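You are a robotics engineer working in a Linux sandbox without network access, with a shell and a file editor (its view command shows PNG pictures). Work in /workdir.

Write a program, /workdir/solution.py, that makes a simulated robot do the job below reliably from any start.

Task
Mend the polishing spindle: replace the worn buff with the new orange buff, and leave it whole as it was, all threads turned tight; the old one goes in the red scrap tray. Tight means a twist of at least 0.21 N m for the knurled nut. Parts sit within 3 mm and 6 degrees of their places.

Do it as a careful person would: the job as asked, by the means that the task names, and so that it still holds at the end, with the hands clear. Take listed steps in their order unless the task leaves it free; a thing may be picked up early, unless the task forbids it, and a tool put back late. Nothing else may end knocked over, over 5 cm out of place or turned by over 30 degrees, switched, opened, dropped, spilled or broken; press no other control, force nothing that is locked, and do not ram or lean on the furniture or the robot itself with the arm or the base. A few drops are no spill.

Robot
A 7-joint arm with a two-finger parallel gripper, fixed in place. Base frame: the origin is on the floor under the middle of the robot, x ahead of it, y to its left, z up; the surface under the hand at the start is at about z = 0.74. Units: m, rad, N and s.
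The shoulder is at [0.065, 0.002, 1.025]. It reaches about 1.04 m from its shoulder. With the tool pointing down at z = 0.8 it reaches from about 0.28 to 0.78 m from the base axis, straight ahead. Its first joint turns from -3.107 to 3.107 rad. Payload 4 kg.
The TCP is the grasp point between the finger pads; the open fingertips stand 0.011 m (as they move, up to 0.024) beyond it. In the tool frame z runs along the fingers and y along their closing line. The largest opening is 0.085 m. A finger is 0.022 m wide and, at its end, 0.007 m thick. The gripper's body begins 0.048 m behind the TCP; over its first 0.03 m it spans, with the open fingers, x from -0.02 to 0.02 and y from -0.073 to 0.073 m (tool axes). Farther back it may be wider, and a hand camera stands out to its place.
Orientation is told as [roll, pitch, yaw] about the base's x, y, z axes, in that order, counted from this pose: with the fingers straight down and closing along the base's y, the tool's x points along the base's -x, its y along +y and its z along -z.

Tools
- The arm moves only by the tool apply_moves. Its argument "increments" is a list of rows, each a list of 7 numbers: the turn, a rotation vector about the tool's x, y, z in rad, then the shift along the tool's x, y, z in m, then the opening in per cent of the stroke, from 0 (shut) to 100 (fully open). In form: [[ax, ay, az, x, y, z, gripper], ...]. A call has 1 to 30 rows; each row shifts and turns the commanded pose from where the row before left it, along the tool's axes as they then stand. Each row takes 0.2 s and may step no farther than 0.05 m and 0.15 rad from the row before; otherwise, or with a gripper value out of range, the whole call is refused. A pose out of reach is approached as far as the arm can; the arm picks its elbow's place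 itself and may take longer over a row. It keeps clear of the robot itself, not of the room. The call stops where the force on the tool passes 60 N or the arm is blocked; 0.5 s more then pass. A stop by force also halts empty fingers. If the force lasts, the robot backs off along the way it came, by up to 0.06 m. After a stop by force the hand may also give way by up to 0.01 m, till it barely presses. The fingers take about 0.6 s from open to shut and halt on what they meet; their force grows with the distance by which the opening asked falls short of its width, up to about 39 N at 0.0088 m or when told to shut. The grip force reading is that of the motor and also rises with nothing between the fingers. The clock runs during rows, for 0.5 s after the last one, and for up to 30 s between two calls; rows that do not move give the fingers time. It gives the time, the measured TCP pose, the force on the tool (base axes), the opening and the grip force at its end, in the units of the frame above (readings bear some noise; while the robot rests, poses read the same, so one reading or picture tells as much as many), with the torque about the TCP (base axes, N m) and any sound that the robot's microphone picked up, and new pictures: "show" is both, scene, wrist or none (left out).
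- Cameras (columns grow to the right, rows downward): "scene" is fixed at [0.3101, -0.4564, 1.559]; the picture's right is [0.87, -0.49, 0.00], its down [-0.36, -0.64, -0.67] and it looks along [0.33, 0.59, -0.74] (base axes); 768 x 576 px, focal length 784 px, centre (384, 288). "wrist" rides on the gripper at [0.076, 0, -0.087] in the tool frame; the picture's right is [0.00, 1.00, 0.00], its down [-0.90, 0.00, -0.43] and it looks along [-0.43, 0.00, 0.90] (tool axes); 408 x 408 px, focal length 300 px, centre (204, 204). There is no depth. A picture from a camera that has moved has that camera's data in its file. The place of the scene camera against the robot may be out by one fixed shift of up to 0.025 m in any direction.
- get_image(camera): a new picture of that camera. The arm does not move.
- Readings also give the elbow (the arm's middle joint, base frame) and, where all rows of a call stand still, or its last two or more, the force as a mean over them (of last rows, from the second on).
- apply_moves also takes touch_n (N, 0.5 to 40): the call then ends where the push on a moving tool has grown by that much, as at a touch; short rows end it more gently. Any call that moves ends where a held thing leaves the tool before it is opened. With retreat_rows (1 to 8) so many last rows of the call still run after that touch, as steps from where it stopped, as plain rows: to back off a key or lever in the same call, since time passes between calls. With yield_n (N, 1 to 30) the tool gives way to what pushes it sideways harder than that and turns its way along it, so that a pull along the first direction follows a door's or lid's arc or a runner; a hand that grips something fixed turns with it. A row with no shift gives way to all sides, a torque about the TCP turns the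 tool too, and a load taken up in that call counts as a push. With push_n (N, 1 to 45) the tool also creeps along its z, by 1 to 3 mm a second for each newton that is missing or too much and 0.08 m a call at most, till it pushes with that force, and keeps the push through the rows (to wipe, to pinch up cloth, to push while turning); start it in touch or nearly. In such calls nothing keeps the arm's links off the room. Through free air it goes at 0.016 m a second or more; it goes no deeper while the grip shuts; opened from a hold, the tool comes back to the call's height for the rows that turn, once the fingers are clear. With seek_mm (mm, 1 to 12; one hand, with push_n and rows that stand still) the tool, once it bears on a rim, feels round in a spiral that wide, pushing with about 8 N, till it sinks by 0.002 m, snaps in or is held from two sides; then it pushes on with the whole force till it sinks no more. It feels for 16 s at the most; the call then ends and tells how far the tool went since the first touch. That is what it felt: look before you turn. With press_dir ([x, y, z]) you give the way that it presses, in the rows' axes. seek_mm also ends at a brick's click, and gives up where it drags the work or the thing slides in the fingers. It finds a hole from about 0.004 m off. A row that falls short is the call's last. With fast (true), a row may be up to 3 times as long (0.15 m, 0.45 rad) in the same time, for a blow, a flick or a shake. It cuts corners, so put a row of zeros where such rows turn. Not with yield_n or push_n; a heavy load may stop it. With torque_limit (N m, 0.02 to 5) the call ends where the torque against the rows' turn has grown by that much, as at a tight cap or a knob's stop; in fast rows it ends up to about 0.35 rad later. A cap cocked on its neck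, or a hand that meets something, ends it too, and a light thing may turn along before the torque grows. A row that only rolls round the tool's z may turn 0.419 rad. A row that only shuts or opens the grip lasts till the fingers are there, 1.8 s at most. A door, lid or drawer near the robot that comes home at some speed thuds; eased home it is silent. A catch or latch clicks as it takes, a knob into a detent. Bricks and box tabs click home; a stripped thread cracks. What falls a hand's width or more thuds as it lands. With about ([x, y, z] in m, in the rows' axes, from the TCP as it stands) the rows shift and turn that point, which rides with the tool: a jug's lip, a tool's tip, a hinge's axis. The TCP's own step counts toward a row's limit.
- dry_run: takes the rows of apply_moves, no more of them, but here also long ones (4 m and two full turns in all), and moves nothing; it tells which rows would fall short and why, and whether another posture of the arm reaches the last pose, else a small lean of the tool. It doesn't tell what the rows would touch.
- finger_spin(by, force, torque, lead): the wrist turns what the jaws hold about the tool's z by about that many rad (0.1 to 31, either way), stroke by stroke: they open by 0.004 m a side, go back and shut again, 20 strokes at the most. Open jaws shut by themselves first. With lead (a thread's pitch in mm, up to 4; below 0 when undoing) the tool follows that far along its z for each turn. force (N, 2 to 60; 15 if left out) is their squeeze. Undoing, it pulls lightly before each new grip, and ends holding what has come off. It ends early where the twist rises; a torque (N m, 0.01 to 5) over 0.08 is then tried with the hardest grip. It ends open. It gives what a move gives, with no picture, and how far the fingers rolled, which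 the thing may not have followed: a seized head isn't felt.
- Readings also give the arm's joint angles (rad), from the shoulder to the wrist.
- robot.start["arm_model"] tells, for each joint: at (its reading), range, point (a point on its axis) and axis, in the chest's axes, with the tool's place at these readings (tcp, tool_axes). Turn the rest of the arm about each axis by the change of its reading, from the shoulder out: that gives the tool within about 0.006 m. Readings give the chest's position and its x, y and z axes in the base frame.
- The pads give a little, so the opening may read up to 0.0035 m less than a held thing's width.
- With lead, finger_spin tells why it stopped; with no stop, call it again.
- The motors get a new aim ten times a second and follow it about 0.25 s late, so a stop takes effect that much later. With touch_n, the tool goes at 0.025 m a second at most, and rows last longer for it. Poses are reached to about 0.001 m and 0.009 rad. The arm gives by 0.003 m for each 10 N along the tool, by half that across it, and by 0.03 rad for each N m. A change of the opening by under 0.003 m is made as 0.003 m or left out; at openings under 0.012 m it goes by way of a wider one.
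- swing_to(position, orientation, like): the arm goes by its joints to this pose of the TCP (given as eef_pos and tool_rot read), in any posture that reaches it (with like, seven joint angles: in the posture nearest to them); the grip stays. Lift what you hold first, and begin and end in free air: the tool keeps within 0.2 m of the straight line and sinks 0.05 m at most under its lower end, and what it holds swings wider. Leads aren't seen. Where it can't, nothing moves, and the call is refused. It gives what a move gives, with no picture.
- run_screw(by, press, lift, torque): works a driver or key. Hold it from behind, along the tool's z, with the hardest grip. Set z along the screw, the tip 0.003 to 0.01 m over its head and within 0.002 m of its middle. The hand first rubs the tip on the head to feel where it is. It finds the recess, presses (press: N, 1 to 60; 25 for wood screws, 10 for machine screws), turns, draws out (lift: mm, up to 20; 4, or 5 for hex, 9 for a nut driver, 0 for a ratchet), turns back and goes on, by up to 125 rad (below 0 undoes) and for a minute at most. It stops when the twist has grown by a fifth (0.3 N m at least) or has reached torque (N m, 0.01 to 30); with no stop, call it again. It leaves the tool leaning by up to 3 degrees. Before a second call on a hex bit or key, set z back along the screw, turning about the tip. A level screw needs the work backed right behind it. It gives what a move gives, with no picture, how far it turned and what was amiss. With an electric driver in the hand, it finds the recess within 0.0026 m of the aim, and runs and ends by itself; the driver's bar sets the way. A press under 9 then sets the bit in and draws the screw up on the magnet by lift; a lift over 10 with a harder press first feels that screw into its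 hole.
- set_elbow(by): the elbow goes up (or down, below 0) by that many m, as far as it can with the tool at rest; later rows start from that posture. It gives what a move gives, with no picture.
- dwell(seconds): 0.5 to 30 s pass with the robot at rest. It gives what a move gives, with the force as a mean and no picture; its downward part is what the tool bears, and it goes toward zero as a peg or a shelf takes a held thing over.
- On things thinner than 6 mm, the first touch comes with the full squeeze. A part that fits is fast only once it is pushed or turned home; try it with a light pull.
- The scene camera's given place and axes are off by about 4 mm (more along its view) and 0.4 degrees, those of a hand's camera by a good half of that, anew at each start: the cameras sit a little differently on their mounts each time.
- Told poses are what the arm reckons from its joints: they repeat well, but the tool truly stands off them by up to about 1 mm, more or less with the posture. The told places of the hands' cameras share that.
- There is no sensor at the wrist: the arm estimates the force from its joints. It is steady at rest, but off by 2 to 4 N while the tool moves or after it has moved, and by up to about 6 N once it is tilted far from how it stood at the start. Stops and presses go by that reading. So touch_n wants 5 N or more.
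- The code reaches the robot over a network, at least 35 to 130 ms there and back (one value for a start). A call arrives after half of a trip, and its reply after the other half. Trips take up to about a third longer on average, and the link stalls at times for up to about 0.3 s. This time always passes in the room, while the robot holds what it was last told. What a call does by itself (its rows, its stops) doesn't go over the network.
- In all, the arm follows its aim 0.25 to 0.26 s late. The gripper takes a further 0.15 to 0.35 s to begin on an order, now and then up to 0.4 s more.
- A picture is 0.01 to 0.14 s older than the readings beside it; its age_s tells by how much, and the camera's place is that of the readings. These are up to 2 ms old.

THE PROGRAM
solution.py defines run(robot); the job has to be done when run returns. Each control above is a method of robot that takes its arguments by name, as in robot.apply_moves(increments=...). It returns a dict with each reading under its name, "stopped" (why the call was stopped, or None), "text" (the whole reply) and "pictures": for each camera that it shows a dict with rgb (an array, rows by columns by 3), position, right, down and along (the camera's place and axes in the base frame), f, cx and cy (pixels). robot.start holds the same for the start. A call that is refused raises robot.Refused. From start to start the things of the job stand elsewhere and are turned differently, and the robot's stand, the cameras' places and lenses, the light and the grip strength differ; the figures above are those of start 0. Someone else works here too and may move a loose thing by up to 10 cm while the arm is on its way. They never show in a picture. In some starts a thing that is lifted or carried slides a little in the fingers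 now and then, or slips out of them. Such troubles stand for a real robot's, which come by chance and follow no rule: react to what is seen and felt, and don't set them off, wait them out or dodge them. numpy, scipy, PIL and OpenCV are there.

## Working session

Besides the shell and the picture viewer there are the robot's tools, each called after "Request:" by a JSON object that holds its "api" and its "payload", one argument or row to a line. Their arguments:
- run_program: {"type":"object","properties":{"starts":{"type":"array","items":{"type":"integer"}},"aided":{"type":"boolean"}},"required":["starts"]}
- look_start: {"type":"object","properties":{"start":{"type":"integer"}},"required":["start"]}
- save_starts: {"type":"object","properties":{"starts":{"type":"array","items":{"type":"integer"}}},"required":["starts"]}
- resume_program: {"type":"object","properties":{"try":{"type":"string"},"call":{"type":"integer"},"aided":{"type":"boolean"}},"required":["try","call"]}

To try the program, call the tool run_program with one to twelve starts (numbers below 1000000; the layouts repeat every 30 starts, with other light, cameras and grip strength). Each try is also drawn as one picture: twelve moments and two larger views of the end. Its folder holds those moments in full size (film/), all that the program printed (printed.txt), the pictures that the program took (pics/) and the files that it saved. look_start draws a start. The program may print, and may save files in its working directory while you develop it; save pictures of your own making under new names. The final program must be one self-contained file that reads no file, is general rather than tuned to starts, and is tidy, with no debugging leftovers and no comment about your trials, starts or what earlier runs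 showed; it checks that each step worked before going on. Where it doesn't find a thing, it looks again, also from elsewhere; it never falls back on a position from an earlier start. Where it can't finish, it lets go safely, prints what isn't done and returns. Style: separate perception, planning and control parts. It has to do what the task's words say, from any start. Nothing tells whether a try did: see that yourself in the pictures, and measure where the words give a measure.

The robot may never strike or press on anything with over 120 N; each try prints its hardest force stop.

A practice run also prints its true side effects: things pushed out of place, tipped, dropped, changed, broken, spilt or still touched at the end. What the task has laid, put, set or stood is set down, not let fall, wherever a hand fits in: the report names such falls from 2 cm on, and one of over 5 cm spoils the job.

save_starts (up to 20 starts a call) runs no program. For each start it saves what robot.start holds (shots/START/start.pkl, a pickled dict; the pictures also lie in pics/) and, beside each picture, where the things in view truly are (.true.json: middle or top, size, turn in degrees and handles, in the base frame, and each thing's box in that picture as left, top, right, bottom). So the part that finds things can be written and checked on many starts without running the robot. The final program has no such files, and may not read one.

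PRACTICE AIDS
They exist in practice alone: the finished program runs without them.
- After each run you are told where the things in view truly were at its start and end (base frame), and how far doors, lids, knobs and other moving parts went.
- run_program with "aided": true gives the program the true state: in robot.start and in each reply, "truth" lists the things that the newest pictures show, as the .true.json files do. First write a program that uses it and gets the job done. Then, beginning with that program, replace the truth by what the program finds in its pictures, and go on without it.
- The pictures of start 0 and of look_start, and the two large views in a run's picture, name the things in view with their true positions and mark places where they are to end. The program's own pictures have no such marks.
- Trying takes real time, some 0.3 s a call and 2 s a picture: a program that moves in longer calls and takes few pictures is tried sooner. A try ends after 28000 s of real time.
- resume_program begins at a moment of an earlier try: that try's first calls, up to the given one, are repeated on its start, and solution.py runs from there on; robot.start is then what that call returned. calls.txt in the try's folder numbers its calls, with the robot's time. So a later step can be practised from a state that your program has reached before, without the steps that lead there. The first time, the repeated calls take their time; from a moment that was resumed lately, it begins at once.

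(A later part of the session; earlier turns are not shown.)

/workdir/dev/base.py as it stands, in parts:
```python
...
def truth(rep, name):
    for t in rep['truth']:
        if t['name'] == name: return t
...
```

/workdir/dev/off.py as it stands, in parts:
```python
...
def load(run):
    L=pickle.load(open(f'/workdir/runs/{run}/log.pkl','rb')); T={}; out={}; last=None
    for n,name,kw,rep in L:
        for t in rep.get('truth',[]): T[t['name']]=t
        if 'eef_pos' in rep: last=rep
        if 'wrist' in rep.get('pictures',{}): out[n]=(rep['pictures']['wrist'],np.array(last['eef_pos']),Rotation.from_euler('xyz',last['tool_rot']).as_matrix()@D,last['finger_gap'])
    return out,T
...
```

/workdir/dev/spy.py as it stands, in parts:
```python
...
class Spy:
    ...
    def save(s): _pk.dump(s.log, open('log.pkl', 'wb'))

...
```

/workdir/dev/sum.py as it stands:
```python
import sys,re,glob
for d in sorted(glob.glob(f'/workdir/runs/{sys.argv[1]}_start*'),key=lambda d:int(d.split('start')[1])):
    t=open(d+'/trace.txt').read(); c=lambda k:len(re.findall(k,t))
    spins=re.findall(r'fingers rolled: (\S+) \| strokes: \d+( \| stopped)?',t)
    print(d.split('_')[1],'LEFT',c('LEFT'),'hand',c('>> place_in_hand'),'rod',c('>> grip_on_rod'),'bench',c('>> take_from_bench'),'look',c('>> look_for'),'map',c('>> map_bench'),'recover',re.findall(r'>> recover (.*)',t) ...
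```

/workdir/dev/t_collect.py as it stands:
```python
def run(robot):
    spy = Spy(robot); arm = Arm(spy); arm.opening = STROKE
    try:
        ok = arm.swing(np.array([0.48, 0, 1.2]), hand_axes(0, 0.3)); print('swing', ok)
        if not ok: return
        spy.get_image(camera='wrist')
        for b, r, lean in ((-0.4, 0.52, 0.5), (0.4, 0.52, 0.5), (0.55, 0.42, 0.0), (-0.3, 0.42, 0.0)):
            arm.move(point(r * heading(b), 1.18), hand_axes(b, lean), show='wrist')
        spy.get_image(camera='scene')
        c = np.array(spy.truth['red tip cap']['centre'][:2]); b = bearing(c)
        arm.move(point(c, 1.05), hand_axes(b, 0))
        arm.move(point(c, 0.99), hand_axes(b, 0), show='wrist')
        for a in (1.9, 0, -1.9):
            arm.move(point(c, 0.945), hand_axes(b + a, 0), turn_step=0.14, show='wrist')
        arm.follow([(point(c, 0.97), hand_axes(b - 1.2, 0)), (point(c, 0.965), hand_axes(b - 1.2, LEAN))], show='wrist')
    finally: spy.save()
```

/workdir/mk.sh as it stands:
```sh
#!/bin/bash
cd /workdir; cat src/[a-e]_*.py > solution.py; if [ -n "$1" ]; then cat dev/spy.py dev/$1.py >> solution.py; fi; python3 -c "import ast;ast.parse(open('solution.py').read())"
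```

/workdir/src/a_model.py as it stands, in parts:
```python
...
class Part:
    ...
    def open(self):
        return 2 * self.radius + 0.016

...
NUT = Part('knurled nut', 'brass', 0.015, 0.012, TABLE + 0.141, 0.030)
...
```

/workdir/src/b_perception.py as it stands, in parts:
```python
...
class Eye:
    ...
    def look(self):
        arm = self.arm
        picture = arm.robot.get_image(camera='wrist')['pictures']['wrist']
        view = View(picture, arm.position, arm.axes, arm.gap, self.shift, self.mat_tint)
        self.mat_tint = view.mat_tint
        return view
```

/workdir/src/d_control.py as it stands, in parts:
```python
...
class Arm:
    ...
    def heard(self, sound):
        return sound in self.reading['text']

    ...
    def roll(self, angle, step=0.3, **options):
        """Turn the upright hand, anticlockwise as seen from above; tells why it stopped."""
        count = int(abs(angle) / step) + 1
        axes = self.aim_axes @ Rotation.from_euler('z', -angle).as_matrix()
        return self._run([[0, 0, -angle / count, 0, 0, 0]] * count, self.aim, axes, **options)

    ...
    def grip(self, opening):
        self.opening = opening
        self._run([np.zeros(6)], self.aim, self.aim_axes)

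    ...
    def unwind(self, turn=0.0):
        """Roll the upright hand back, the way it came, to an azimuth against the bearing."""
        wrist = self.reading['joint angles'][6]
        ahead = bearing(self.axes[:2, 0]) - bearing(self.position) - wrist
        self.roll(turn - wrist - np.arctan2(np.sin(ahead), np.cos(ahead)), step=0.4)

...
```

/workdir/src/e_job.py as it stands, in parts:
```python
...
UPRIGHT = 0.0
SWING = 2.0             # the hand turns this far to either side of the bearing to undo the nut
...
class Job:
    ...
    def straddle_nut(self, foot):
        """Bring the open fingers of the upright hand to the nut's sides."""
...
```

```bash
cd /workdir && python3 dev/sum.py 034; grep -n -A45 '>> tighten_nut' runs/034_start21/trace.txt | cut -c1-260
```

```text
start12 LEFT 1 hand 11 rod 7 bench 8 look 0 map 0 recover [] tray 3 ['pop', 'snap'] spin 15.7 15.7 7.2! 1.1! 
start21 LEFT 10 hand 10 rod 8 bench 8 look 0 map 1 recover ['new buff'] tray 2 ['pop'] spin 16.2 15.7 7.2! 3.1 3.1 0.0! 3.1 3.1 3.1 3.1 3.1 0.0! 
start25 LEFT 2 hand 11 rod 7 bench 8 look 0 map 2 recover ['knurled nut'] tray 3 ['pop', 'snap'] spin 15.9 15.5 7.7! 0.0! 
start26 LEFT 4 hand 11 rod 8 bench 8 look 0 map 0 recover ['white buff'] tray 3 ['pop', 'snap'] spin 16.2 12.6 10.3! 0.0! 
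start27 LEFT 4 hand 11 rod 7 bench 8 look 0 map 0 recover [] tray 3 ['pop', 'snap'] spin 16.2 15.7 7.2! 0.0! 
start28 LEFT 6 hand 15 rod 10 bench 9 look 0 map 6 recover ['steel flange', 'white buff', 'yellow buff'] tray 3 ['pop', 'thud', 'snap'] spin 15.9 12.6 10.7! 0.0! 
start29 LEFT 2 hand 11 rod 7 bench 8 look 0 map 0 recover [] tray 3 ['pop', 'snap'] spin 16.2 15.7 7.2! 3.1 0.0! 3.1 0.0! 0.0! 
666:>> tighten_nut
667-#503 t739 apply n10  p[0.5445, -0.0406, 0.9651] F[-0.1, 1.4, -1.1] Tz0.19 g45.8/0.1 knurle[0.545, -0.04, 0.896] t0
668-#504 t740 apply n3  p[0.5443, -0.0401, 0.9135] F[0.9, 1.8, -1.8] Tz0.10 g45.8/0.1 knurle[0.545, -0.04, 0.896] t0
669-#505 t804 finge n0 {'by': 31, 'force': 15, 'torque': 0.36, 'lead': 1.5} p[0.5448, -0.0403, 0.911] F[-0.3, 0.6, -0.3] Tz0.26 g44.4/0.0 fingers rolled: 16.232 | strokes: 6 | knurle[0.545, -0.04, 0.892] t0
670-#506 t805 apply n1  p[0.5449, -0.04, 0.9101] F[-0.5, 0.5, -2.4] Tz0.26 g44.4/0.1 knurle[0.545, -0.04, 0.892] t0
671-#507 t876 finge n0 {'by': 23.46711184307751, 'force': 15, 'torque': 0.36, 'lead': 1.5} p[0.5445, -0.0399, 0.9079] F[0.9, -0.1, -1.2] Tz0.13 g44.4/0.0 fingers rolled: 15.708 | strokes: 6 | knurle[0.545, -0.04, 0.888] t0
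672-#508 t877 apply n1  p[0.5444, -0.04, 0.907] F[0.6, 1.2, 0.0] Tz0.17 g44.4/0.0 knurle[0.545, -0.04, 0.888] t0
673-#509 t929 finge n0 {'by': 7.759111843077513, 'force': 15, 'torque': 0.36, 'lead': 1.5} p[0.545, -0.04, 0.9051] F[-0.8, 0.2, -2.1] Tz0.08 g43.7/0.0 fingers rolled: 7.173 | strokes: 5 | stopped: the twist at the wrist rose to the torque asked for | knurle[0.
674-#510 t929 apply n1  p[0.5448, -0.0399, 0.9051] F[0.7, 0.4, -1.1] Tz0.16 g43.7/0.0 knurle[0.545, -0.04, 0.887] t0
675-#511 t940 finge n0 {'by': 3.141592653589793, 'force': 40, 'torque': 0.36, 'lead': 1.5} p[0.5449, -0.0401, 0.9053] F[0.0, 3.2, -3.3] Tz0.00 g44.4/0.2 fingers rolled: 3.142 | strokes: 2 | knurle[0.545, -0.04, 0.887] t0
676-#512 t940 apply n1  p[0.545, -0.0404, 0.9053] F[0.3, 2.1, -2.8] Tz-0.01 g44.4/0.1 knurle[0.545, -0.04, 0.887] t0
677-#513 t961 finge n0 {'by': 3.141592653589793, 'force': 40, 'torque': 0.36, 'lead': 1.5} p[0.5464, -0.0407, 0.9048] F[0.2, 1.5, -0.2] Tz0.09 g44.4/0.0 fingers rolled: 3.142 | strokes: 2 | knurle[0.545, -0.04, 0.887] t0
678-#514 t962 apply n1  p[0.5439, -0.0402, 0.9048] F[0.4, 2.3, -0.5] Tz0.20 g44.4/0.0 knurle[0.545, -0.04, 0.887] t0
679-#515 t984 finge n0 {'by': 3.141592653589793, 'force': 40, 'torque': 0.36, 'lead': 1.5} p[0.5442, -0.0398, 0.9053] F[-1.4, -0.1, -1.2] Tz0.19 g44.4/0.1 fingers rolled: 0.0 | strokes: 2 | stopped: the twist at the wrist rose to the torque asked for | knurle[
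680-#516 t985 apply n1  p[0.5442, -0.0398, 0.9053] F[-1.5, -0.2, -1.2] Tz0.17 g44.4/0.1 knurle[0.545, -0.04, 0.887] t0
681-#517 t995 finge n0 {'by': 3.141592653589793, 'force': 40, 'torque': 0.36, 'lead': 1.5} p[0.5454, -0.0404, 0.9054] F[-1.3, 0.0, -1.4] Tz0.13 g44.4/0.0 fingers rolled: 3.142 | strokes: 2 | knurle[0.545, -0.04, 0.887] t0
682-#518 t996 apply n1  p[0.5447, -0.0397, 0.9052] F[-1.5, -0.5, -1.1] Tz0.08 g44.4/0.1 knurle[0.545, -0.04, 0.887] t0
683-#519 t1016 finge n0 {'by': 3.141592653589793, 'force': 40, 'torque': 0.36, 'lead': 1.5} p[0.5461, -0.0406, 0.9047] F[-0.4, -0.1, -0.4] Tz0.12 g44.4/0.1 fingers rolled: 3.142 | strokes: 2 | knurle[0.545, -0.04, 0.887] t0
684-#520 t1017 apply n1  p[0.5443, -0.0396, 0.9063] F[0.4, -0.2, -1.3] Tz0.13 g44.4/0.1 knurle[0.545, -0.04, 0.887] t0
685-#521 t1018 apply n1  p[0.544, -0.0401, 0.905] F[-0.2, -0.3, 0.3] Tz0.11 g44.4/0.2 knurle[0.545, -0.04, 0.887] t0
686-#522 t1040 finge n0 {'by': 3.141592653589793, 'force': 40, 'torque': 0.36, 'lead': 1.5} p[0.5444, -0.0398, 0.905] F[-1.7, -0.2, -2.1] Tz0.21 g44.4/0.0 fingers rolled: 3.142 | strokes: 2 | knurle[0.545, -0.04, 0.887] t0
687-#523 t1040 apply n1  p[0.5442, -0.0397, 0.905] F[-1.4, -0.8, -2.5] Tz0.18 g44.4/0.0 knurle[0.545, -0.04, 0.887] t0
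688-#524 t1061 finge n0 {'by': 3.141592653589793, 'force': 40, 'torque': 0.36, 'lead': 1.5} p[0.5459, -0.0407, 0.9051] F[-0.7, 1.0, -0.3] Tz0.16 g44.4/0.0 fingers rolled: 3.142 | strokes: 2 | knurle[0.545, -0.04, 0.887] t0
689-#525 t1062 apply n1  p[0.5445, -0.0401, 0.905] F[-0.9, -0.6, 0.4] Tz0.12 g44.4/0.1 knurle[0.545, -0.04, 0.887] t0
690-#526 t1083 finge n0 {'by': 3.141592653589793, 'force': 40, 'torque': 0.36, 'lead': 1.5} p[0.5449, -0.0402, 0.905] F[-2.6, -0.7, 0.5] Tz0.14 g44.4/0.0 fingers rolled: 3.142 | strokes: 2 | knurle[0.545, -0.04, 0.887] t0
691-#527 t1084 apply n1  p[0.5442, -0.0401, 0.9049] F[-3.0, -1.3, -1.0] Tz0.11 g44.4/0.1 knurle[0.545, -0.04, 0.887] t0
692-#528 t1105 finge n0 {'by': 3.141592653589793, 'force': 40, 'torque': 0.36, 'lead': 1.5} p[0.5447, -0.0401, 0.9048] F[1.4, 0.3, -1.6] Tz0.16 g44.4/0.1 fingers rolled: 0.017 | strokes: 2 | stopped: the twist at the wrist rose to the torque asked for | knurle
693->> let_go knurled nut
694-#529 t1106 apply n1  p[0.5447, -0.0401, 0.9048] F[1.3, 0.3, -1.6] Tz0.17 g44.4/0.0 knurle[0.545, -0.04, 0.887] t0
695-#530 t1108 apply n3  p[0.5445, -0.04, 0.9637] F[-2.1, 1.6, -1.7] Tz0.06 g47.3/0.0 knurle[0.545, -0.04, 0.887] t0
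696-#531 t1109 apply n2  p[0.5448, -0.0398, 0.9642] F[-1.0, 0.7, -0.5] Tz0.10 g47.3/0.1 knurle[0.545, -0.04, 0.887] t0
697->> clear_hands
698-#532 t1110 apply n1  p[0.5448, -0.0401, 0.964] F[-1.0, 0.9, -0.6] Tz0.11 g85.1/0.0 knurle[0.545, -0.04, 0.887] t0
699-#533 t1111 apply n2  p[0.5446, -0.0402, 1.0134] F[-1.3, 0.7, -1.2] Tz0.04 g85.1/0.1 knurle[0.545, -0.04, 0.887] t0
```

```bash
cd /workdir && for d in runs/029_* runs/034_*; do echo -n "$d "; grep -o 'g2[0-9.]*/[0-9.]*' $d/trace.txt | cut -d/ -f2 | sort -n | tail -1; done; grep -n 'torque\|spin' dev/t[2-5].py dev/t_collect.py | head -20; sed -n 500,510p runs/034_start21/calls.txt
```

```text
runs/029_start10 39.4
runs/029_start12 34.6
runs/029_start13 37.6
runs/029_start17 36.5
runs/029_start19 43.5
runs/029_start20 39.6
runs/029_start21 36.4
runs/029_start22 34.5
runs/029_start23 39.5
runs/029_start24 41.3
runs/034_start12 34.5
runs/034_start21 36.5
runs/034_start25 45.6
runs/034_start26 42.6
runs/034_start27 39.5
runs/034_start28 38.5
runs/034_start29 42.6
dev/t2.py:4:    j.axis = {1.2: np.array([0.5954, 0.0593]), 0.0: np.array([0.5957, 0.06]), -1.2: np.array([0.5955, 0.0605])}; j.spindle = j.axis[0.0]
dev/t2.py:11:        d = (off[0] * heading(bearing(j.spindle) + LEFT) + off[1] * axes[:2, 1]) * 1e-3
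dev/t3.py:4:    j.axis = {1.2: np.array([0.5954, 0.0593]), 0.0: np.array([0.5957, 0.06]), -1.2: np.array([0.5955, 0.0605])}; j.spindle = j.axis[0.0]
dev/t3.py:7:    c = axes[:, 1]; a = point(heading(bearing(j.spindle) + LEFT), 0)
dev/t4.py:4:    j.axis = {1.2: np.array([0.5962, 0.05896]), 0.0: np.array([0.59563, 0.05996]), -1.2: np.array([0.5949, 0.05988])}; j.spindle = j.axis[0.0]
dev/t4.py:10:    views = j.survey(); j.bench = Bench(views, j.spindle)
500 734.2 s apply_moves
501 735.4 s apply_moves
502 736.6 s apply_moves
503 739.2 s apply_moves
504 740.4 s apply_moves
505 803.8 s finger_spin
506 804.6 s apply_moves
507 876.3 s finger_spin
508 877.1 s apply_moves
509 928.6 s finger_spin
510 929.4 s apply_moves
```

```bash
cd /workdir && cat > dev/t7.py <<'E'
def run(robot):
    spy = Spy(robot); j = Job(spy); arm = j.arm
    j.spindle = np.array([0.5448, -0.04]); j.axis = {UPRIGHT: j.spindle}
    def yaw():
        j.eye.look(); t = spy.truth['knurled nut']; return t['yaw'], t['centre'][2]
    arm.opening = NUT.open
    print('start', yaw())
    for s in range(3):
        arm.unwind(SWING); j.straddle_nut(NUT.seat); arm.grip(0)
        out = []
        for k in range(10 if s else 2):
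            arm.roll(-0.38 if s else -1.9, step=0.1 if s else 0.3)
            out.append('%.0f:%.2f' % (yaw()[0], arm.reading['torque'][2]))
        print(s, arm.reading['finger_force'], ' '.join(out))
        arm.grip(NUT.open); print('open', arm.reading['torque'][2], yaw())
    spy.save()
E
./mk.sh t7
```

```text
(no output)
```

Request:
{"api": "resume_program", "payload": {
  "try": "034_start21",
  "call": 508,
  "aided": true
}}

```text
start 21: the program ran to its end; ended at 940 s after 60 calls; force stops 0; side effects: none; picture: runs/035_start21/film.png
truly, at the start (base frame, m): new orange buff middle [0.616, -0.179, 0.748], turned -46.0 degrees; yellow buff middle [0.545, -0.04, 0.83], turned -90.0 degrees; white buff middle [0.545, -0.04, 0.86], turned -90.0 degrees; steel flange middle [0.545, -0.04, 0.874], turned -90.0 degrees; knurled nut middle [0.545, -0.04, 0.887], turned -90.0 degrees; red tip cap middle [0.545, -0.04, 0.905], turned -90.0 degrees; worn buff middle [0.545, -0.04, 0.8], turned -90.0 degrees; red scrap tray top [0.605, 0.18, 0.744], turned -90.0 degrees; red tape gun middle [0.519, -0.566, 0.769], turned 10.0 degrees
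truly, at the end (base frame, m): new orange buff middle [0.545, -0.04, 0.8], turned -3.0 degrees; yellow buff middle [0.545, -0.04, 0.83], turned -88.0 degrees; white buff middle [0.545, -0.04, 0.86], turned -90.0 degrees; steel flange middle [0.545, -0.041, 0.874], turned -91.0 degrees; knurled nut middle [0.545, -0.04, 0.887], turned 90.0 degrees; red tip cap middle [0.446, 0.086, 0.749], turned -75.0 degrees; worn buff middle [0.606, 0.183, 0.752], turned -67.0 degrees; red scrap tray top [0.605, 0.18, 0.744], turned -90.0 degrees; scrap tray middle [0.605, 0.18, 0.754], turned -90.0 degrees; leaflet middle [0.866, -0.088, 0.873], turned -89.0 degrees
start (-170.0, 0.888)
0 35.4 79:0.18 -30:0.19
open 0.21 (-30.0, 0.887)
1 35.8 -51:0.21 -72:0.14 -93:0.04 -115:0.09 -136:0.15 -158:0.20 -179:0.18 159:0.08 141:0.47 141:0.16
open -0.01 (141.0, 0.887)
2 33.2 121:0.08 104:0.25 91:0.24 91:0.16 90:0.44 90:0.44 90:0.18 90:0.33 90:0.57 90:0.48
open 0.32 (90.0, 0.887)
```

```bash
cd /workdir; grep -v get_i runs/035_start21/trace.txt | cut -c1-200; python3 - <<'E'
import pickle
L=pickle.load(open('/workdir/runs/035_start21/log.pkl','rb'))
for n,name,kw,rep in L:
    if name=='apply_moves': print(n,rep['joint angles'][6],rep['tool_rot'],rep['torque'])
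E
```

```text
#2 t883 apply n15  p[0.5445, -0.0404, 0.906] F[0.9, 2.0, -1.3] Tz0.08 g47.3/0.1 
#3 t884 apply n1  p[0.5449, -0.0393, 0.9049] F[0.6, 2.2, -0.2] Tz0.12 g47.3/0.1 
#4 t885 apply n1  p[0.5449, -0.0397, 0.9049] F[-0.4, 1.6, 0.3] Tz0.15 g29.0/35.8 
#5 t887 apply n7  p[0.5454, -0.0402, 0.9044] F[3.0, -0.2, -1.5] Tz0.18 g29.0/36.1 
#7 t890 apply n7  p[0.5449, -0.0403, 0.9041] F[1.9, 1.5, -4.0] Tz0.19 g29.0/35.4 
#9 t891 apply n1  p[0.5452, -0.0399, 0.9047] F[1.0, 3.6, -3.9] Tz0.21 g46.5/0.1 
#11 t894 apply n10  p[0.5446, -0.0403, 0.9045] F[-0.3, -0.5, -0.2] Tz0.24 g46.5/0.1 
#12 t895 apply n1  p[0.5447, -0.0402, 0.9047] F[-0.2, -0.6, -0.4] Tz0.25 g46.5/0.0 
#13 t897 apply n1  p[0.5451, -0.04, 0.9049] F[1.2, 0.7, -0.2] Tz0.24 g29.7/36.0 
#14 t898 apply n4  p[0.5451, -0.0401, 0.9048] F[3.6, 1.7, -0.9] Tz0.21 g29.7/35.9 
#16 t900 apply n4  p[0.5451, -0.0403, 0.9047] F[2.4, 0.7, -1.4] Tz0.14 g29.0/35.6 
#18 t901 apply n4  p[0.545, -0.0404, 0.9046] F[0.6, 0.5, -1.1] Tz0.04 g29.0/35.9 
#20 t903 apply n4  p[0.5451, -0.0403, 0.9045] F[0.1, 1.3, -1.7] Tz0.09 g29.0/35.3 
#22 t904 apply n4  p[0.5451, -0.0403, 0.9045] F[1.1, 2.4, 1.1] Tz0.15 g29.0/35.4 
#24 t906 apply n4  p[0.545, -0.0402, 0.9044] F[2.0, 1.4, -2.4] Tz0.20 g29.0/35.6 
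#26 t908 apply n4  p[0.545, -0.0402, 0.9043] F[3.5, 2.1, -2.4] Tz0.18 g29.0/36.2 
#28 t910 apply n4  p[0.545, -0.0402, 0.9042] F[1.3, 1.7, -1.2] Tz0.08 g29.0/35.7 
#30 t911 apply n4  p[0.5451, -0.04, 0.9044] F[1.1, 1.4, -0.2] Tz0.47 g28.7/36.0 
#32 t913 apply n4  p[0.5449, -0.0406, 0.9049] F[2.0, 0.0, -0.7] Tz0.16 g29.7/35.8 
#34 t915 apply n1  p[0.5449, -0.0406, 0.9048] F[-0.1, 0.6, -1.5] Tz-0.01 g46.9/0.0 
#36 t919 apply n10  p[0.5452, -0.041, 0.9051] F[-1.9, 1.8, -1.8] Tz0.12 g46.9/0.1 
#37 t920 apply n1  p[0.5451, -0.0406, 0.9048] F[-1.4, 1.8, -2.3] Tz0.12 g46.9/0.0 
#38 t921 apply n1  p[0.5451, -0.0405, 0.9048] F[0.9, -0.7, -0.8] Tz0.07 g30.1/35.5 
#39 t923 apply n4  p[0.545, -0.0405, 0.9047] F[-0.3, 1.9, -0.7] Tz0.08 g30.1/35.8 
#41 t924 apply n4  p[0.5451, -0.0401, 0.9047] F[0.2, 0.9, -1.5] Tz0.25 g29.7/34.9 
#43 t926 apply n4  p[0.5446, -0.0406, 0.9046] F[-2.1, -1.6, -2.1] Tz0.24 g28.7/33.5 
#45 t927 apply n4  p[0.5445, -0.0404, 0.9047] F[0.5, 0.4, 0.6] Tz0.16 g29.7/34.5 
#47 t929 apply n4  p[0.5447, -0.0402, 0.9047] F[-1.4, 1.3, -1.1] Tz0.44 g30.1/35.4 
#49 t931 apply n4  p[0.5445, -0.04, 0.9049] F[-0.6, 0.7, -2.9] Tz0.44 g29.0/33.8 
#51 t933 apply n4  p[0.5454, -0.0405, 0.9051] F[-0.1, 1.8, -2.1] Tz0.18 g29.0/33.6 
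#53 t934 apply n4  p[0.5455, -0.0406, 0.9052] F[0.8, 0.7, -1.8] Tz0.33 g30.1/36.0 
#55 t936 apply n4  p[0.5452, -0.0405, 0.9053] F[0.7, 0.9, -1.1] Tz0.57 g29.7/35.2 
#57 t938 apply n4  p[0.5452, -0.0404, 0.9053] F[-0.3, 1.2, -0.2] Tz0.48 g29.0/33.2 
#59 t940 apply n1  p[0.5446, -0.0413, 0.905] F[-0.1, 0.7, -0.8] Tz0.32 g46.5/0.0 
2 1.279 [0.002, 0.0, -1.218] [-0.22, 0.22, 0.08]
3 1.281 [-0.005, -0.004, -1.213] [-0.27, 0.19, 0.12]
4 1.283 [-0.004, -0.004, -1.213] [-0.26, 0.12, 0.15]
5 0.182 [-0.004, 0.002, -3.119] [0.06, -0.18, 0.18]
7 -1.15 [0.0, 0.007, 1.264] [-0.4, 0.12, 0.19]
9 -1.152 [0.0, 0.007, 1.266] [-0.43, 0.15, 0.21]
11 1.3 [0.0, -0.004, -1.208] [0.14, -0.01, 0.24]
12 1.297 [-0.002, -0.004, -1.213] [0.14, 0.03, 0.25]
13 1.295 [-0.002, -0.004, -1.213] [0.04, -0.01, 0.24]
14 0.977 [-0.002, 0.004, -1.59] [0.05, 0.22, 0.21]
16 0.641 [-0.004, 0.005, -1.974] [0.15, 0.08, 0.14]
18 0.326 [-0.005, 0.0, -2.348] [0.11, 0.12, 0.04]
20 -0.01 [-0.004, -0.005, -2.731] [-0.23, 0.1, 0.09]
22 -0.325 [-0.002, -0.006, -3.112] [-0.32, 0.24, 0.15]
24 -0.653 [-0.002, -0.002, 2.796] [-0.22, 0.25, 0.2]
26 -0.965 [-0.002, -0.004, 2.417] [-0.26, 0.55, 0.18]
28 -1.297 [-0.002, -0.003, 2.035] [-0.06, -0.06, 0.08]
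30 -1.606 [0.003, 0.0, 1.667] [0.0, -0.11, 0.47]
32 -1.948 [-0.003, 0.0, 1.272] [-0.12, -0.07, 0.16]
34 -1.95 [-0.002, 0.0, 1.272] [-0.11, -0.07, -0.01]
36 1.134 [0.003, 0.004, -1.208] [-0.37, -0.27, 0.12]
37 1.129 [0.0, 0.001, -1.213] [-0.34, -0.18, 0.12]
38 1.126 [0.002, -0.002, -1.213] [-0.38, 0.01, 0.07]
39 0.78 [0.0, 0.005, -1.59] [-0.31, -0.04, 0.08]
41 0.428 [0.0, 0.001, -1.969] [-0.08, 0.21, 0.25]
43 0.082 [-0.001, 0.0, -2.351] [-0.11, -0.01, 0.24]
45 -0.257 [-0.002, 0.002, -2.726] [-0.11, 0.16, 0.16]
47 -0.588 [-0.003, -0.002, -3.1] [0.0, 0.05, 0.44]
49 -0.918 [-0.004, -0.002, 2.807] [-0.19, 0.28, 0.44]
51 -1.257 [-0.004, -0.007, 2.41] [-0.23, 0.1, 0.18]
53 -1.58 [0.003, -0.004, 2.039] [-0.15, 0.22, 0.33]
55 -1.899 [0.0, -0.004, 1.665] [-0.21, 0.37, 0.57]
57 -2.229 [0.0, -0.004, 1.278] [0.03, 0.18, 0.48]
59 -2.234 [0.002, -0.004, 1.271] [-0.1, 0.05, 0.32]
```

```bash
cd /workdir && python3 - <<'E'
import pickle
for run in ('034_start21','034_start25'):
    L=pickle.load(open(f'/workdir/runs/{run}/log.pkl','rb')); last=None
    print(run)
    for n,name,kw,rep in L:
        t=[t for t in rep.get('truth') or [] if t['name']=='knurled nut']
        if t:
            c=(t[0]['centre'][2],t[0]['yaw'])
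            if c!=last: print(' ',n,name[:6],c,rep.get('torque',[0,0,0])[2],end=';')
            last=c
    print()
print(t or [t for t in L[5][3]['truth']])
E
ls runs/00[5-9]* runs/01[0-3]* | head -80; for i in 005 006 007 008 009 010 011 012 013; do echo "== $i"; head -c 600 runs/${i}_start0/printed.txt; done
```

```text
034_start21
  1 apply_ (0.887, -90.0) 0.0;  40 apply_ (0.888, 140.0) 0.09;  41 apply_ (0.888, 139.0) 0.06;  46 apply_ (0.889, 7.0) 0.17;  52 apply_ (0.89, -124.0) 0.15;  58 apply_ (0.891, 105.0) 0.07;  64 apply_ (0.892, -25.0) 0.18;  70 apply_ (0.893, -156.0) 0.23;  76 apply_ (0.893, 71.0) 0.15;  82 apply_ (0.894, -57.0) 0.2;  88 apply_ (0.895, 172.0) 0.11;  94 apply_ (0.9, 38.0) 0.17;  95 apply_ (0.946, 37.0) 0.11;  96 apply_ (0.946, -77.0) 0.03;  97 apply_ (0.944, -124.0) 0.13;  98 apply_ (0.776, -125.0) 0.2;  99 apply_ (0.746, -125.0) 0.24;  491 apply_ (0.786, -125.0) -0.18;  492 apply_ (0.943, -125.0) -0.06;  493 apply_ (0.943, -146.0) 0.01;  494 apply_ (0.927, -146.0) -0.01;  495 get_im (0.928, -146.0) 0;  496 apply_ (0.922, -146.0) -0.08;  497 apply_ (0.916, -147.0) 0.12;  498 apply_ (0.91, -146.0) 0.0;  499 apply_ (0.902, -146.0) -0.12;  500 apply_ (0.896, -147.0) -0.06;  505 finger (0.892, 8.0) 0.26;  507 finger (0.888, -170.0) 0.13;  509 finger (0.887, 138.0) 0.08;  513 finger (0.887, 137.0) 0.09;  519 finger (0.887, 136.0) 0.12;
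034_start25
  1 apply_ (0.887, -90.0) 0.02;  40 apply_ (0.888, 138.0) 0.01;  46 apply_ (0.889, 9.0) 0.05;  52 apply_ (0.89, -121.0) -0.07;  58 apply_ (0.891, 103.0) -0.01;  64 apply_ (0.892, -26.0) 0.05;  65 apply_ (0.892, -27.0) 0.07;  70 apply_ (0.893, -158.0) 0.06;  76 apply_ (0.893, 71.0) -0.01;  77 apply_ (0.893, 72.0) -0.03;  82 apply_ (0.894, -58.0) 0.09;  88 apply_ (0.895, 170.0) -0.09;  94 apply_ (0.9, 39.0) 0.06;  95 apply_ (0.946, 39.0) -0.08;  96 apply_ (0.946, -75.0) 0.05;  97 apply_ (0.945, -126.0) 0.08;  98 apply_ (0.746, -125.0) 0.06;  452 apply_ (0.786, -125.0) 0.01;  453 apply_ (0.943, -125.0) 0.08;  454 apply_ (0.942, -142.0) -0.01;  455 apply_ (0.928, -143.0) 0.2;  457 apply_ (0.922, -143.0) 0.1;  458 apply_ (0.916, -143.0) -0.06;  459 apply_ (0.91, -143.0) -0.08;  460 apply_ (0.902, -143.0) 0.02;  461 apply_ (0.896, -143.0) 0.08;  470 finger (0.892, 28.0) -0.04;  472 finger (0.888, -135.0) 0.0;  474 finger (0.887, 145.0) 0.01;
[{'name': 'knurled nut', 'centre': [0.645, 0.01, 0.887], 'size': [0.03, 0.03, 0.012], 'yaw': 145.0, 'tilt': 0, 'foot_top_z': [0.881, 0.893]}]
runs/005_start0:
calls.txt
film
film.png
log.pkl
pics
printed.txt
solution.py

runs/006_start0:
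calls.txt
film
film.png
log.pkl
pics
printed.txt
solution.py

runs/007_start0:
calls.txt
film
film.png
log.pkl
pics
printed.txt
solution.py

runs/008_start0:
calls.txt
film
film.png
log.pkl
pics
printed.txt
solution.py

runs/009_start0:
calls.txt
film
film.png
log.pkl
pics
printed.txt
solution.py

runs/010_start0:
calls.txt
film
film.png
log.pkl
pics
printed.txt
solution.py

runs/011_start0:
calls.txt
film
film.png
pics
printed.txt
solution.py

runs/012_start0:
calls.txt
film
film.png
log.pkl
pics
printed.txt
solution.py

runs/013_start0:
calls.txt
film
film.png
log.pkl
pics
printed.txt
solution.py
== 005
ik [ 0.13  0.3   0.    1.32  0.    1.52 -1.13] 5.118005432123752e-16
## swing | t: 11.0 | p: [0.4951, 0.0598, 1.1003] | r: [0.005, 0.0, 2.145] | F: [0.0, -0.6, 0.2] | torque: [0.11, 0.02, 0.15] | gap: 0.0853 | force: 0.0 | q: [0.168, 0.305, 0.045, 1.319, -0.012, 1.522, -1.119]
##  go [0.595 0.06  1.   ] err [-0.1 -0.2 -0.9] [-0.002  0.003  0.003] | t: 12.5 | p: [0.5949, 0.0598, 0.9991] | r: [0.004, 0.0, 2.145] | F: [2.1, -0.5, -0.3] | torque: [0.15, 0.22, -0.05] | gap: 0.0383 | force: 0.1 | q: [0.12, 0.583, 0.021, 1.203, -0.01, 1.358, -1.098]
##  go [0.5953 0.06   1.    ] err [-0.6 -0.1 -0.5] == 006
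## spin | t: 280.9 | p: [0.5951, 0.0598, 0.9188] | r: [0.02, -0.007, 0.03] | F: [1.0, 1.8, 0.5] | torque: [-0.2, 0.11, 0.0] | gap: 0.0441 | force: 0.1 | q: [-0.309, 0.773, -0.78, 1.353, 0.534, 1.22, 2.67] | fingers rolled: -3.142 | strokes: 2
{'name': 'knurled nut', 'centre': [0.595, 0.06, 0.896], 'size': [0.03, 0.03, 0.012], 'yaw': 77.0, 'tilt': 0, 'foot_top_z': [0.89, 0.902]}
## spin | t: 326.1 | p: [0.5949, 0.0601, 0.9211] | r: [0.019, -0.002, 0.005] | F: [0.7, -1.8, -2.0] | torque: [0.38, 0.0, 0.17] | gap: 0.0435 | force: 0.1 | q: [-0.302, 0.771, -0.77, 1.342, 0.522, 1.23, 2.655] | fingers== 007
##  go [0.595 0.06  0.914] err [ 0.4 -0.1 -0.5] [ 0.001 -0.002  0.   ] | t: 261.2 | p: [0.5954, 0.0599, 0.9135] | r: [0.002, 0.0, -1.016] | F: [1.5, -1.8, 0.0] | torque: [0.31, 0.27, 0.07] | gap: 0.0473 | force: 0.1 | q: [-0.173, 0.714, -0.517, 1.354, 0.36, 1.164, 1.749]
## grip 0 | t: 262.9 | p: [0.595, 0.0596, 0.9137] | r: [0.0, 0.0, -1.016] | F: [0.6, -0.5, 0.5] | torque: [0.14, 0.22, 0.01] | gap: 0.0287 | force: 38.7 | q: [-0.173, 0.714, -0.517, 1.354, 0.36, 1.166, 1.749]
##  go [0.595 0.06  0.915] err [ 0.  -0.4 -1.3] [0. 0. 0.] | t: 264.5 | p: [0.595, 0.0596, 0.9137] | r: [0.0, 0.0, -1.0== 008
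##  go [0.595 0.06  0.97 ] err [0.5 0.9 0. ] [ 0.002 -0.001  0.003] | t: 278.6 | p: [0.5955, 0.0609, 0.97] | r: [-0.001, -0.002, 0.662] | F: [-0.8, -0.2, -0.6] | torque: [-0.06, -0.12, -0.1] | gap: 0.0287 | force: 39.2 | q: [-0.44, 0.972, -1.368, 1.243, 0.944, 1.593, 3.054]
##  go [0.595 0.06  0.97 ] err [0.  0.5 0.1] [ 0.006 -0.     0.008] | t: 281.4 | p: [0.595, 0.0605, 0.9701] | r: [0.005, 0.004, -0.742] | F: [1.2, 0.6, -1.5] | torque: [-0.01, 0.03, 0.07] | gap: 0.0287 | force: 38.8 | q: [-0.391, 0.834, -1.082, 1.246, 0.716, 1.45, 1.789]
ik [ 0.35  0.38  0.    1.38  0.    1.39 -1.35] 7.5458== 009
##  go [0.5932 0.0645 0.8768] err [ 0.3 -0.6 -0.5] [0.002 0.001 0.   ] | t: 326.4 | p: [0.5935, 0.0639, 0.8763] | r: [0.0, 0.698, 1.942] | F: [0.7, 0.7, -0.2] | gap: 0.0684 | force: 0.1
## grip 70.58823529411764 | t: 327.5 | p: [0.5935, 0.0639, 0.8763] | r: [0.0, 0.698, 1.942] | F: [0.5, 0.7, -0.3] | gap: 0.0603 | force: 0.0
## grip 59.999999999999986 | t: 328.5 | p: [0.5935, 0.0639, 0.8763] | r: [0.0, 0.698, 1.942] | F: [0.5, 0.2, -0.4] | gap: 0.0516 | force: 0.0
##  go [0.5932 0.0645 0.8808] err [-0.2 -0.9 -0.5] [0.002 0.001 0.   ] | t: 329.7 | p: [0.593, 0.0636, 0.8803] | r: [0.0, 0.698, 1.== 010
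===== white
##  go [0.5932 0.0646 0.877 ] err [ 0.4 -0.7 -0.7] [0.002 0.001 0.   ] | t: 326.4 | p: [0.5936, 0.0639, 0.8763] | r: [0.0, 0.698, 1.942] | F: [0.8, 1.2, 0.0] | gap: 0.0684 | force: 0.1
## grip 57.05882352941176 | t: 327.6 | p: [0.5933, 0.064, 0.8764] | r: [0.002, 0.698, 1.942] | F: [0.4, 1.7, 0.2] | gap: 0.0493 | force: 1.8
##  go [0.5932 0.0646 0.945 ] err [-0.3 -0.4 -0.4] [ 0.003  0.001 -0.001] | t: 330.9 | p: [0.5929, 0.0642, 0.9446] | r: [0.0, 0.697, 1.941] | F: [2.1, -1.1, -1.8] | gap: 0.0493 | force: 2.3
[('new or', [0.593, -0.147, 0.748], 0), ('yellow', [0.595, 0.06, 0.83], == 011
##  go [0.5932 0.0646 0.817 ] err [ 0.6  0.1 -0.4] [-0.005  0.005  0.001] | t: 415.8 | p: [0.5938, 0.0647, 0.8166] | r: [0.009, 0.703, 1.948] | F: [2.5, 0.1, 1.2] | gap: 0.0673 | force: 0.1
##  go [0.5932 0.0646 0.817 ] err [ 0.6  0.2 -0.3] [-0.005  0.005 -0.001] | t: 416.6 | p: [0.5938, 0.0648, 0.8167] | r: [0.009, 0.703, 1.946] | F: [2.6, 0.1, 1.1] | gap: 0.0673 | force: 0.0
##  go [0.5932 0.0646 0.817 ] err [ 0.  -0.7  0.8] [-0.005  0.004 -0.   ] | t: 417.3 | p: [0.5932, 0.0639, 0.8178] | r: [0.007, 0.703, 1.946] | F: [1.8, 1.6, -1.2] | gap: 0.0673 | force: 0.0
##  go [0.5932 0.0646 0.817 ]== 012
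===== new
##  go [ 0.5897 -0.1514  1.0496] err [ 0.  -1.   0.7] [ 0.002 -0.006 -0.001] | t: 457.0 | p: [0.5897, -0.1524, 1.0503] | r: [-0.002, 0.106, 3.14] | F: [2.6, -1.4, -0.6] | gap: 0.0493 | force: 1.8
##  go [0.5932 0.0646 1.    ] err [ 0.   0.8 -0.9] [ 0.003 -0.003  0.004] | t: 459.7 | p: [0.5932, 0.0654, 0.9991] | r: [-0.005, 0.698, 1.942] | F: [1.3, -1.9, 0.4] | gap: 0.0493 | force: 2.0
[1.089, 0.827, 1.15, 1.436, -0.063, 1.11, -1.344]
##  | t: 461.8 | p: [0.5941, 0.0646, 1.0] | r: [-0.007, 0.7, 1.941] | F: [2.5, 0.9, -0.9] | gap: 0.0493 | force: 2.5 | out of reach, approached as far a== 013
===== new
##  go [0.5932 0.0646 0.817 ] err [-0.3  0.2 36.4] [0. 0. 0.] | t: 474.8 | p: [0.5929, 0.0648, 0.8534] | r: [-0.007, 0.7, 1.941] | F: [1.1, -0.9, -0.4] | gap: 0.0487 | force: 1.1 | stopped in row 19: the force on the tool changed by as much 
##  go [0.5932 0.0646 0.817 ] err [-0.5 -0.4 18.9] [-0.001  0.001 -0.001] | t: 476.7 | p: [0.5927, 0.0642, 0.8359] | r: [-0.005, 0.7, 1.941] | F: [1.1, -1.2, 1.0] | gap: 0.0487 | force: 1.6 | stopped in row 7: the force on the tool changed by as much a
##  go [0.5932 0.0646 0.817 ] err [ 0.3 -0.7  0.5] [-0.001  0.004 -0.002] | t: 478.3 | p: [0.59
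```

```bash
cd /workdir && cat > dev/t7.py <<'E'
def run(robot):
    spy = Spy(robot); j = Job(spy); arm = j.arm
    j.spindle = np.array([0.5448, -0.04]); j.axis = {UPRIGHT: j.spindle}
    def yaw():
        t = spy.truth['knurled nut']; return t['yaw'] % 360
    arm.opening = NUT.open
    def stroke(angle):
        arm.grip(NUT.open); arm.unwind(-np.sign(angle) * SWING); j.straddle_nut(NUT.seat); arm.grip(0); arm.roll(angle)
    stroke(-3.8); stroke(-2.0); print('at', yaw())
    for turn in (1.8, 0.0):
        arm.grip(NUT.open); arm.unwind(turn); j.straddle_nut(NUT.seat); arm.grip(0)
        y0 = yaw()
        for L in (0.05, 0.08, 0.11, 0.14, 0.17, 0.2, 0.24, 0.28, 0.32):
            a0 = arm.reading['tool_rot'][2]; y1 = yaw()
            s = arm.roll(-np.radians(y1 - 100), step=0.08, torque_limit=L)
            rolled = np.degrees((a0 - arm.reading['tool_rot'][2]) % (2 * np.pi))
            print('turn', turn, 'L', L, 'from', y1, 'to', yaw(), 'hand rolled %.0f' % rolled, 'Tz', arm.reading['torque'][2], 'gap', arm.gap, bool(s))
            arm.roll(np.radians(rolled), step=0.3)
    spy.save()
E
./mk.sh t7
```

```text
(no output)
```

Request:
{"api": "resume_program", "payload": {
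  "try": "034_start21",
  "call": 508,
  "aided": true
}}

```text
start 21: the program ran to its end; ended at 950 s after 54 calls; force stops 0; side effects: buff nut is still touched; picture: runs/036_start21/film.png
truly, at the start (base frame, m): new orange buff middle [0.616, -0.179, 0.748], turned -46.0 degrees; yellow buff middle [0.545, -0.04, 0.83], turned -90.0 degrees; white buff middle [0.545, -0.04, 0.86], turned -90.0 degrees; steel flange middle [0.545, -0.04, 0.874], turned -90.0 degrees; knurled nut middle [0.545, -0.04, 0.887], turned -90.0 degrees; red tip cap middle [0.545, -0.04, 0.905], turned -90.0 degrees; worn buff middle [0.545, -0.04, 0.8], turned -90.0 degrees; red scrap tray top [0.605, 0.18, 0.744], turned -90.0 degrees; red tape gun middle [0.519, -0.566, 0.769], turned 10.0 degrees
truly, at the end (base frame, m): new orange buff middle [0.545, -0.04, 0.8], turned -2.0 degrees; yellow buff middle [0.545, -0.04, 0.83], turned -87.0 degrees; white buff middle [0.545, -0.04, 0.86], turned -87.0 degrees; steel flange middle [0.545, -0.041, 0.874], turned -88.0 degrees; knurled nut middle [0.545, -0.04, 0.887], turned 107.0 degrees; red tip cap middle [0.446, 0.086, 0.749], turned -75.0 degrees; worn buff middle [0.606, 0.183, 0.752], turned -67.0 degrees; red scrap tray top [0.605, 0.18, 0.744], turned -90.0 degrees; scrap tray middle [0.605, 0.18, 0.754], turned -90.0 degrees; leaflet middle [0.866, -0.088, 0.873], turned -89.0 degrees
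at 219.0
turn 1.8 L 0.05 from 219.0 to 217.0 hand rolled 2 Tz 0.18 gap 0.0301 True
turn 1.8 L 0.08 from 219.0 to 140.0 hand rolled 79 Tz -0.06 gap 0.0301 True
turn 1.8 L 0.11 from 142.0 to 132.0 hand rolled 10 Tz 0.1 gap 0.029 True
turn 1.8 L 0.14 from 134.0 to 137.0 hand rolled 2 Tz 0.06 gap 0.0297 True
turn 1.8 L 0.17 from 138.0 to 108.0 hand rolled 36 Tz -0.18 gap 0.0287 True
turn 1.8 L 0.2 from 108.0 to 108.0 hand rolled 4 Tz -0.23 gap 0.0287 True
turn 1.8 L 0.24 from 108.0 to 108.0 hand rolled 3 Tz -0.18 gap 0.029 True
turn 1.8 L 0.28 from 108.0 to 107.0 hand rolled 4 Tz -0.19 gap 0.029 True
turn 1.8 L 0.32 from 107.0 to 107.0 hand rolled 5 Tz 0.23 gap 0.029 True
turn 0.0 L 0.05 from 107.0 to 107.0 hand rolled 0 Tz 0.13 gap 0.0297 True
turn 0.0 L 0.08 from 107.0 to 107.0 hand rolled 0 Tz 0.2 gap 0.0297 True
turn 0.0 L 0.11 from 107.0 to 107.0 hand rolled 1 Tz 0.17 gap 0.0297 True
turn 0.0 L 0.14 from 107.0 to 107.0 hand rolled 1 Tz 0.01 gap 0.0297 True
turn 0.0 L 0.17 from 107.0 to 107.0 hand rolled 0 Tz 0.2 gap 0.0297 True
turn 0.0 L 0.2 from 107.0 to 107.0 hand rolled 1 Tz -0.04 gap 0.0297 True
turn 0.0 L 0.24 from 107.0 to 107.0 hand rolled 0 Tz -0.03 gap 0.0297 True
turn 0.0 L 0.28 from 107.0 to 107.0 hand rolled 1 Tz -0.04 gap 0.0297 True
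turn 0.0 L 0.32 from 107.0 to 107.0 hand rolled 0 Tz 0.06 gap 0.0297 True
```

```bash
cd /workdir && python3 - <<'E'
import pickle
L=pickle.load(open('/workdir/runs/036_start21/log.pkl','rb'))
for n,name,kw,rep in L[10:36]:
    t=[t for t in rep.get('truth') or [] if t['name']=='knurled nut']
    print(n,len(kw['increments']),round(sum(r[2] for r in kw['increments']),2),kw.get('torque_limit'),'yaw',rep['tool_rot'][2],'Tz',rep['torque'][2],rep['finger_gap'],rep['finger_force'],t[0]['yaw'],rep['stopped'])
print(L[14][3]['text'][:900])
E
```

```text
11 1 0.0 None yaw 3.072 Tz 0.19 0.0465 0.1 -141.0 None
12 5 -1.8 None yaw -1.419 Tz 0.11 0.0465 0.0 -141.0 None
13 1 -0.0 None yaw -1.421 Tz 0.1 0.0465 0.0 -141.0 None
14 1 0.0 None yaw -1.421 Tz 0.11 0.0301 35.6 -141.0 None
15 26 2.08 0.05 yaw -1.459 Tz 0.18 0.0301 35.3 -143.0 stopped in row 2: the torque grew by the amount asked; the commanded pose is now the measured one
16 1 -0.04 None yaw -1.419 Tz 0.17 0.0301 36.0 -141.0 None
17 26 2.08 0.08 yaw -2.803 Tz -0.06 0.0301 36.0 140.0 stopped in row 18: the torque grew by the amount asked; the commanded pose is now the measured one
18 5 -1.38 None yaw -1.412 Tz -0.01 0.029 35.6 142.0 None
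19 10 0.73 0.11 yaw -1.578 Tz 0.1 0.029 35.9 132.0 stopped in row 3: the torque grew by the amount asked; the commanded pose is now the measured one
20 1 -0.17 None yaw -1.424 Tz -0.23 0.0297 35.8 134.0 None
21 8 0.59 0.14 yaw -1.455 Tz 0.06 0.0297 35.3 137.0 stopped in row 2: the torque grew by the amount asked; the commanded pose is now the measured one
22 1 -0.03 None yaw -1.428 Tz 0.06 0.0297 35.8 138.0 None
23 9 0.66 0.17 yaw -2.052 Tz -0.18 0.0287 35.5 108.0 stopped in row 9: the torque grew by the amount asked; the commanded pose is now the measured one
24 3 -0.62 None yaw -1.433 Tz -0.35 0.0297 35.9 108.0 None
25 2 0.14 0.2 yaw -1.508 Tz -0.23 0.0287 35.8 108.0 stopped in row 2: the torque grew by the amount asked; the commanded pose is now the measured one
26 1 -0.07 None yaw -1.443 Tz -0.38 0.029 35.7 108.0 None
27 2 0.14 0.24 yaw -1.503 Tz -0.18 0.029 36.0 108.0 stopped in row 2: the torque grew by the amount asked; the commanded pose is now the measured one
28 1 -0.06 None yaw -1.452 Tz -0.33 0.029 35.9 108.0 None
29 2 0.14 0.28 yaw -1.522 Tz -0.19 0.029 35.9 107.0 stopped in row 2: the torque grew by the amount asked; the commanded pose is now the measured one
30 1 -0.07 None yaw -1.462 Tz -0.37 0.029 35.8 107.0 None
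31 2 0.12 0.32 yaw -1.55 Tz 0.23 0.029 35.7 107.0 stopped in row 2: the torque grew by the amount asked; the commanded pose is now the measured one
32 1 -0.09 None yaw -1.476 Tz -0.3 0.029 36.0 107.0 None
33 1 0.0 None yaw -1.457 Tz 0.24 0.0465 0.1 107.0 None
34 5 1.76 None yaw 3.068 Tz 0.25 0.0465 0.1 107.0 None
35 1 0.0 None yaw 3.068 Tz 0.18 0.0465 0.2 107.0 None
36 1 0.0 None yaw 3.068 Tz 0.27 0.0297 36.3 107.0 None
t: 905.8
eef_pos: [0.545, -0.0401, 0.9054]
tool_rot: [-0.002, -0.002, -1.459]
contact_force: [1.2, 0.0, -2.4]
torque: [-0.19, 0.2, 0.18]
finger_gap: 0.0301
finger_force: 35.3
joint angles: [-0.686, 0.843, -1.121, 1.555, 0.787, 1.253, 1.121]
elbow: [0.2939, -0.204, 1.309]
joints allow a turn about the tool's z of: [5.76, -2.269]
chest position: [-0.0001, 0.0, 1.0249]
chest axes: [[1.0, 0.0, 0.0], [0.0, 1.0, 0.0], [0.0, 0.0, 1.0]]
stopped in row 2: the torque grew by the amount asked; the commanded pose is now the measured one
```

```bash
cd /workdir && grep -n -A10 '>> unscrew_nut' runs/034_start21/trace.txt | cut -c1-170; cat > dev/t7.py <<'E'
def run(robot):
    spy = Spy(robot); j = Job(spy); arm = j.arm
    j.spindle = np.array([0.5448, -0.04]); j.axis = {UPRIGHT: j.spindle}
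    def yaw(): return spy.truth['knurled nut']['yaw'] % 360
    arm.opening = NUT.open
    def regrip(turn):
        arm.grip(NUT.open); arm.unwind(turn); j.straddle_nut(NUT.seat); arm.grip(0)
        print('regrip', turn, yaw(), 'Tz', arm.reading['torque'][2])
    def go(deg, L=None, step=0.05):
        a0 = arm.reading['tool_rot'][2]; y1 = yaw(); T0 = arm.reading['torque'][2]
        s = arm.roll(np.radians(deg), step=step, **({'torque_limit': L} if L else {}))
        rolled = np.degrees((arm.reading['tool_rot'][2] - a0 + np.pi) % (2 * np.pi) - np.pi)
        print('  ask', deg, 'L', L, 'nut', y1, '->', yaw(), 'hand %.0f' % rolled, 'Tz', T0, '->', arm.reading['torque'][2], 'gap', arm.gap, 'STOP' * bool(s), 'crack' * arm.heard('crack'))
    regrip(0.0)
    for L in (0.1, 0.15, 0.2, 0.25, 0.3, 0.35):
        go(20, L)
        if yaw() > 285: break
    go(60, step=0.2)
    regrip(1.0)
    for k in range(14): go(-10)
    regrip(1.0)
    for k in range(6): go(-10)
    regrip(-1.0)
    for k in range(8): go(10)
    arm.grip(NUT.open)
    spy.save()
E
./mk.sh t7
```

```text
43:>> unscrew_nut 0.881
44-#36 t58 apply n9  p[0.545, -0.0398, 0.9639] F[0.8, 0.0, -3.0] Tz0.16 g45.5/0.1 knurle[0.545, -0.04, 0.887] t0
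45-#37 t59 apply n3  p[0.5446, -0.0396, 0.9055] F[3.5, -1.4, -0.4] Tz0.08 g45.5/0.0 knurle[0.545, -0.04, 0.887] t0
46-#38 t61 apply n1  p[0.5451, -0.0401, 0.9051] F[6.4, -1.8, -2.8] Tz0.15 g30.1/35.5 knurle[0.545, -0.04, 0.887] t0
47-#39 t61 apply n1  p[0.5451, -0.0401, 0.9051] F[7.9, -1.2, -2.8] Tz0.12 g30.1/35.7 knurle[0.545, -0.04, 0.887] t0
48-#40 t65 apply n14  p[0.5452, -0.0403, 0.9061] F[3.6, 0.5, -2.9] Tz0.09 g30.1/36.0 knurle[0.545, -0.04, 0.888] t0
49-#41 t67 apply n1  p[0.5441, -0.0399, 0.906] F[1.3, 0.7, -1.0] Tz0.06 g45.8/0.0 knurle[0.545, -0.04, 0.888] t0
50-#42 t70 apply n10  p[0.5446, -0.0395, 0.9066] F[0.4, 1.2, -1.6] Tz0.11 g45.8/0.1 knurle[0.545, -0.04, 0.888] t0
51-#43 t71 apply n1  p[0.5446, -0.0402, 0.9061] F[0.3, 0.5, 0.1] Tz0.10 g45.8/0.0 knurle[0.545, -0.04, 0.888] t0
52-#44 t72 apply n1  p[0.5446, -0.0407, 0.9056] F[2.1, -0.2, 0.7] Tz0.14 g29.0/35.7 knurle[0.545, -0.04, 0.888] t0
53-#45 t73 apply n3  p[0.5446, -0.0407, 0.9056] F[5.2, -1.8, -9.5] Tz0.16 g29.0/35.8 knurle[0.545, -0.04, 0.888] t0
```

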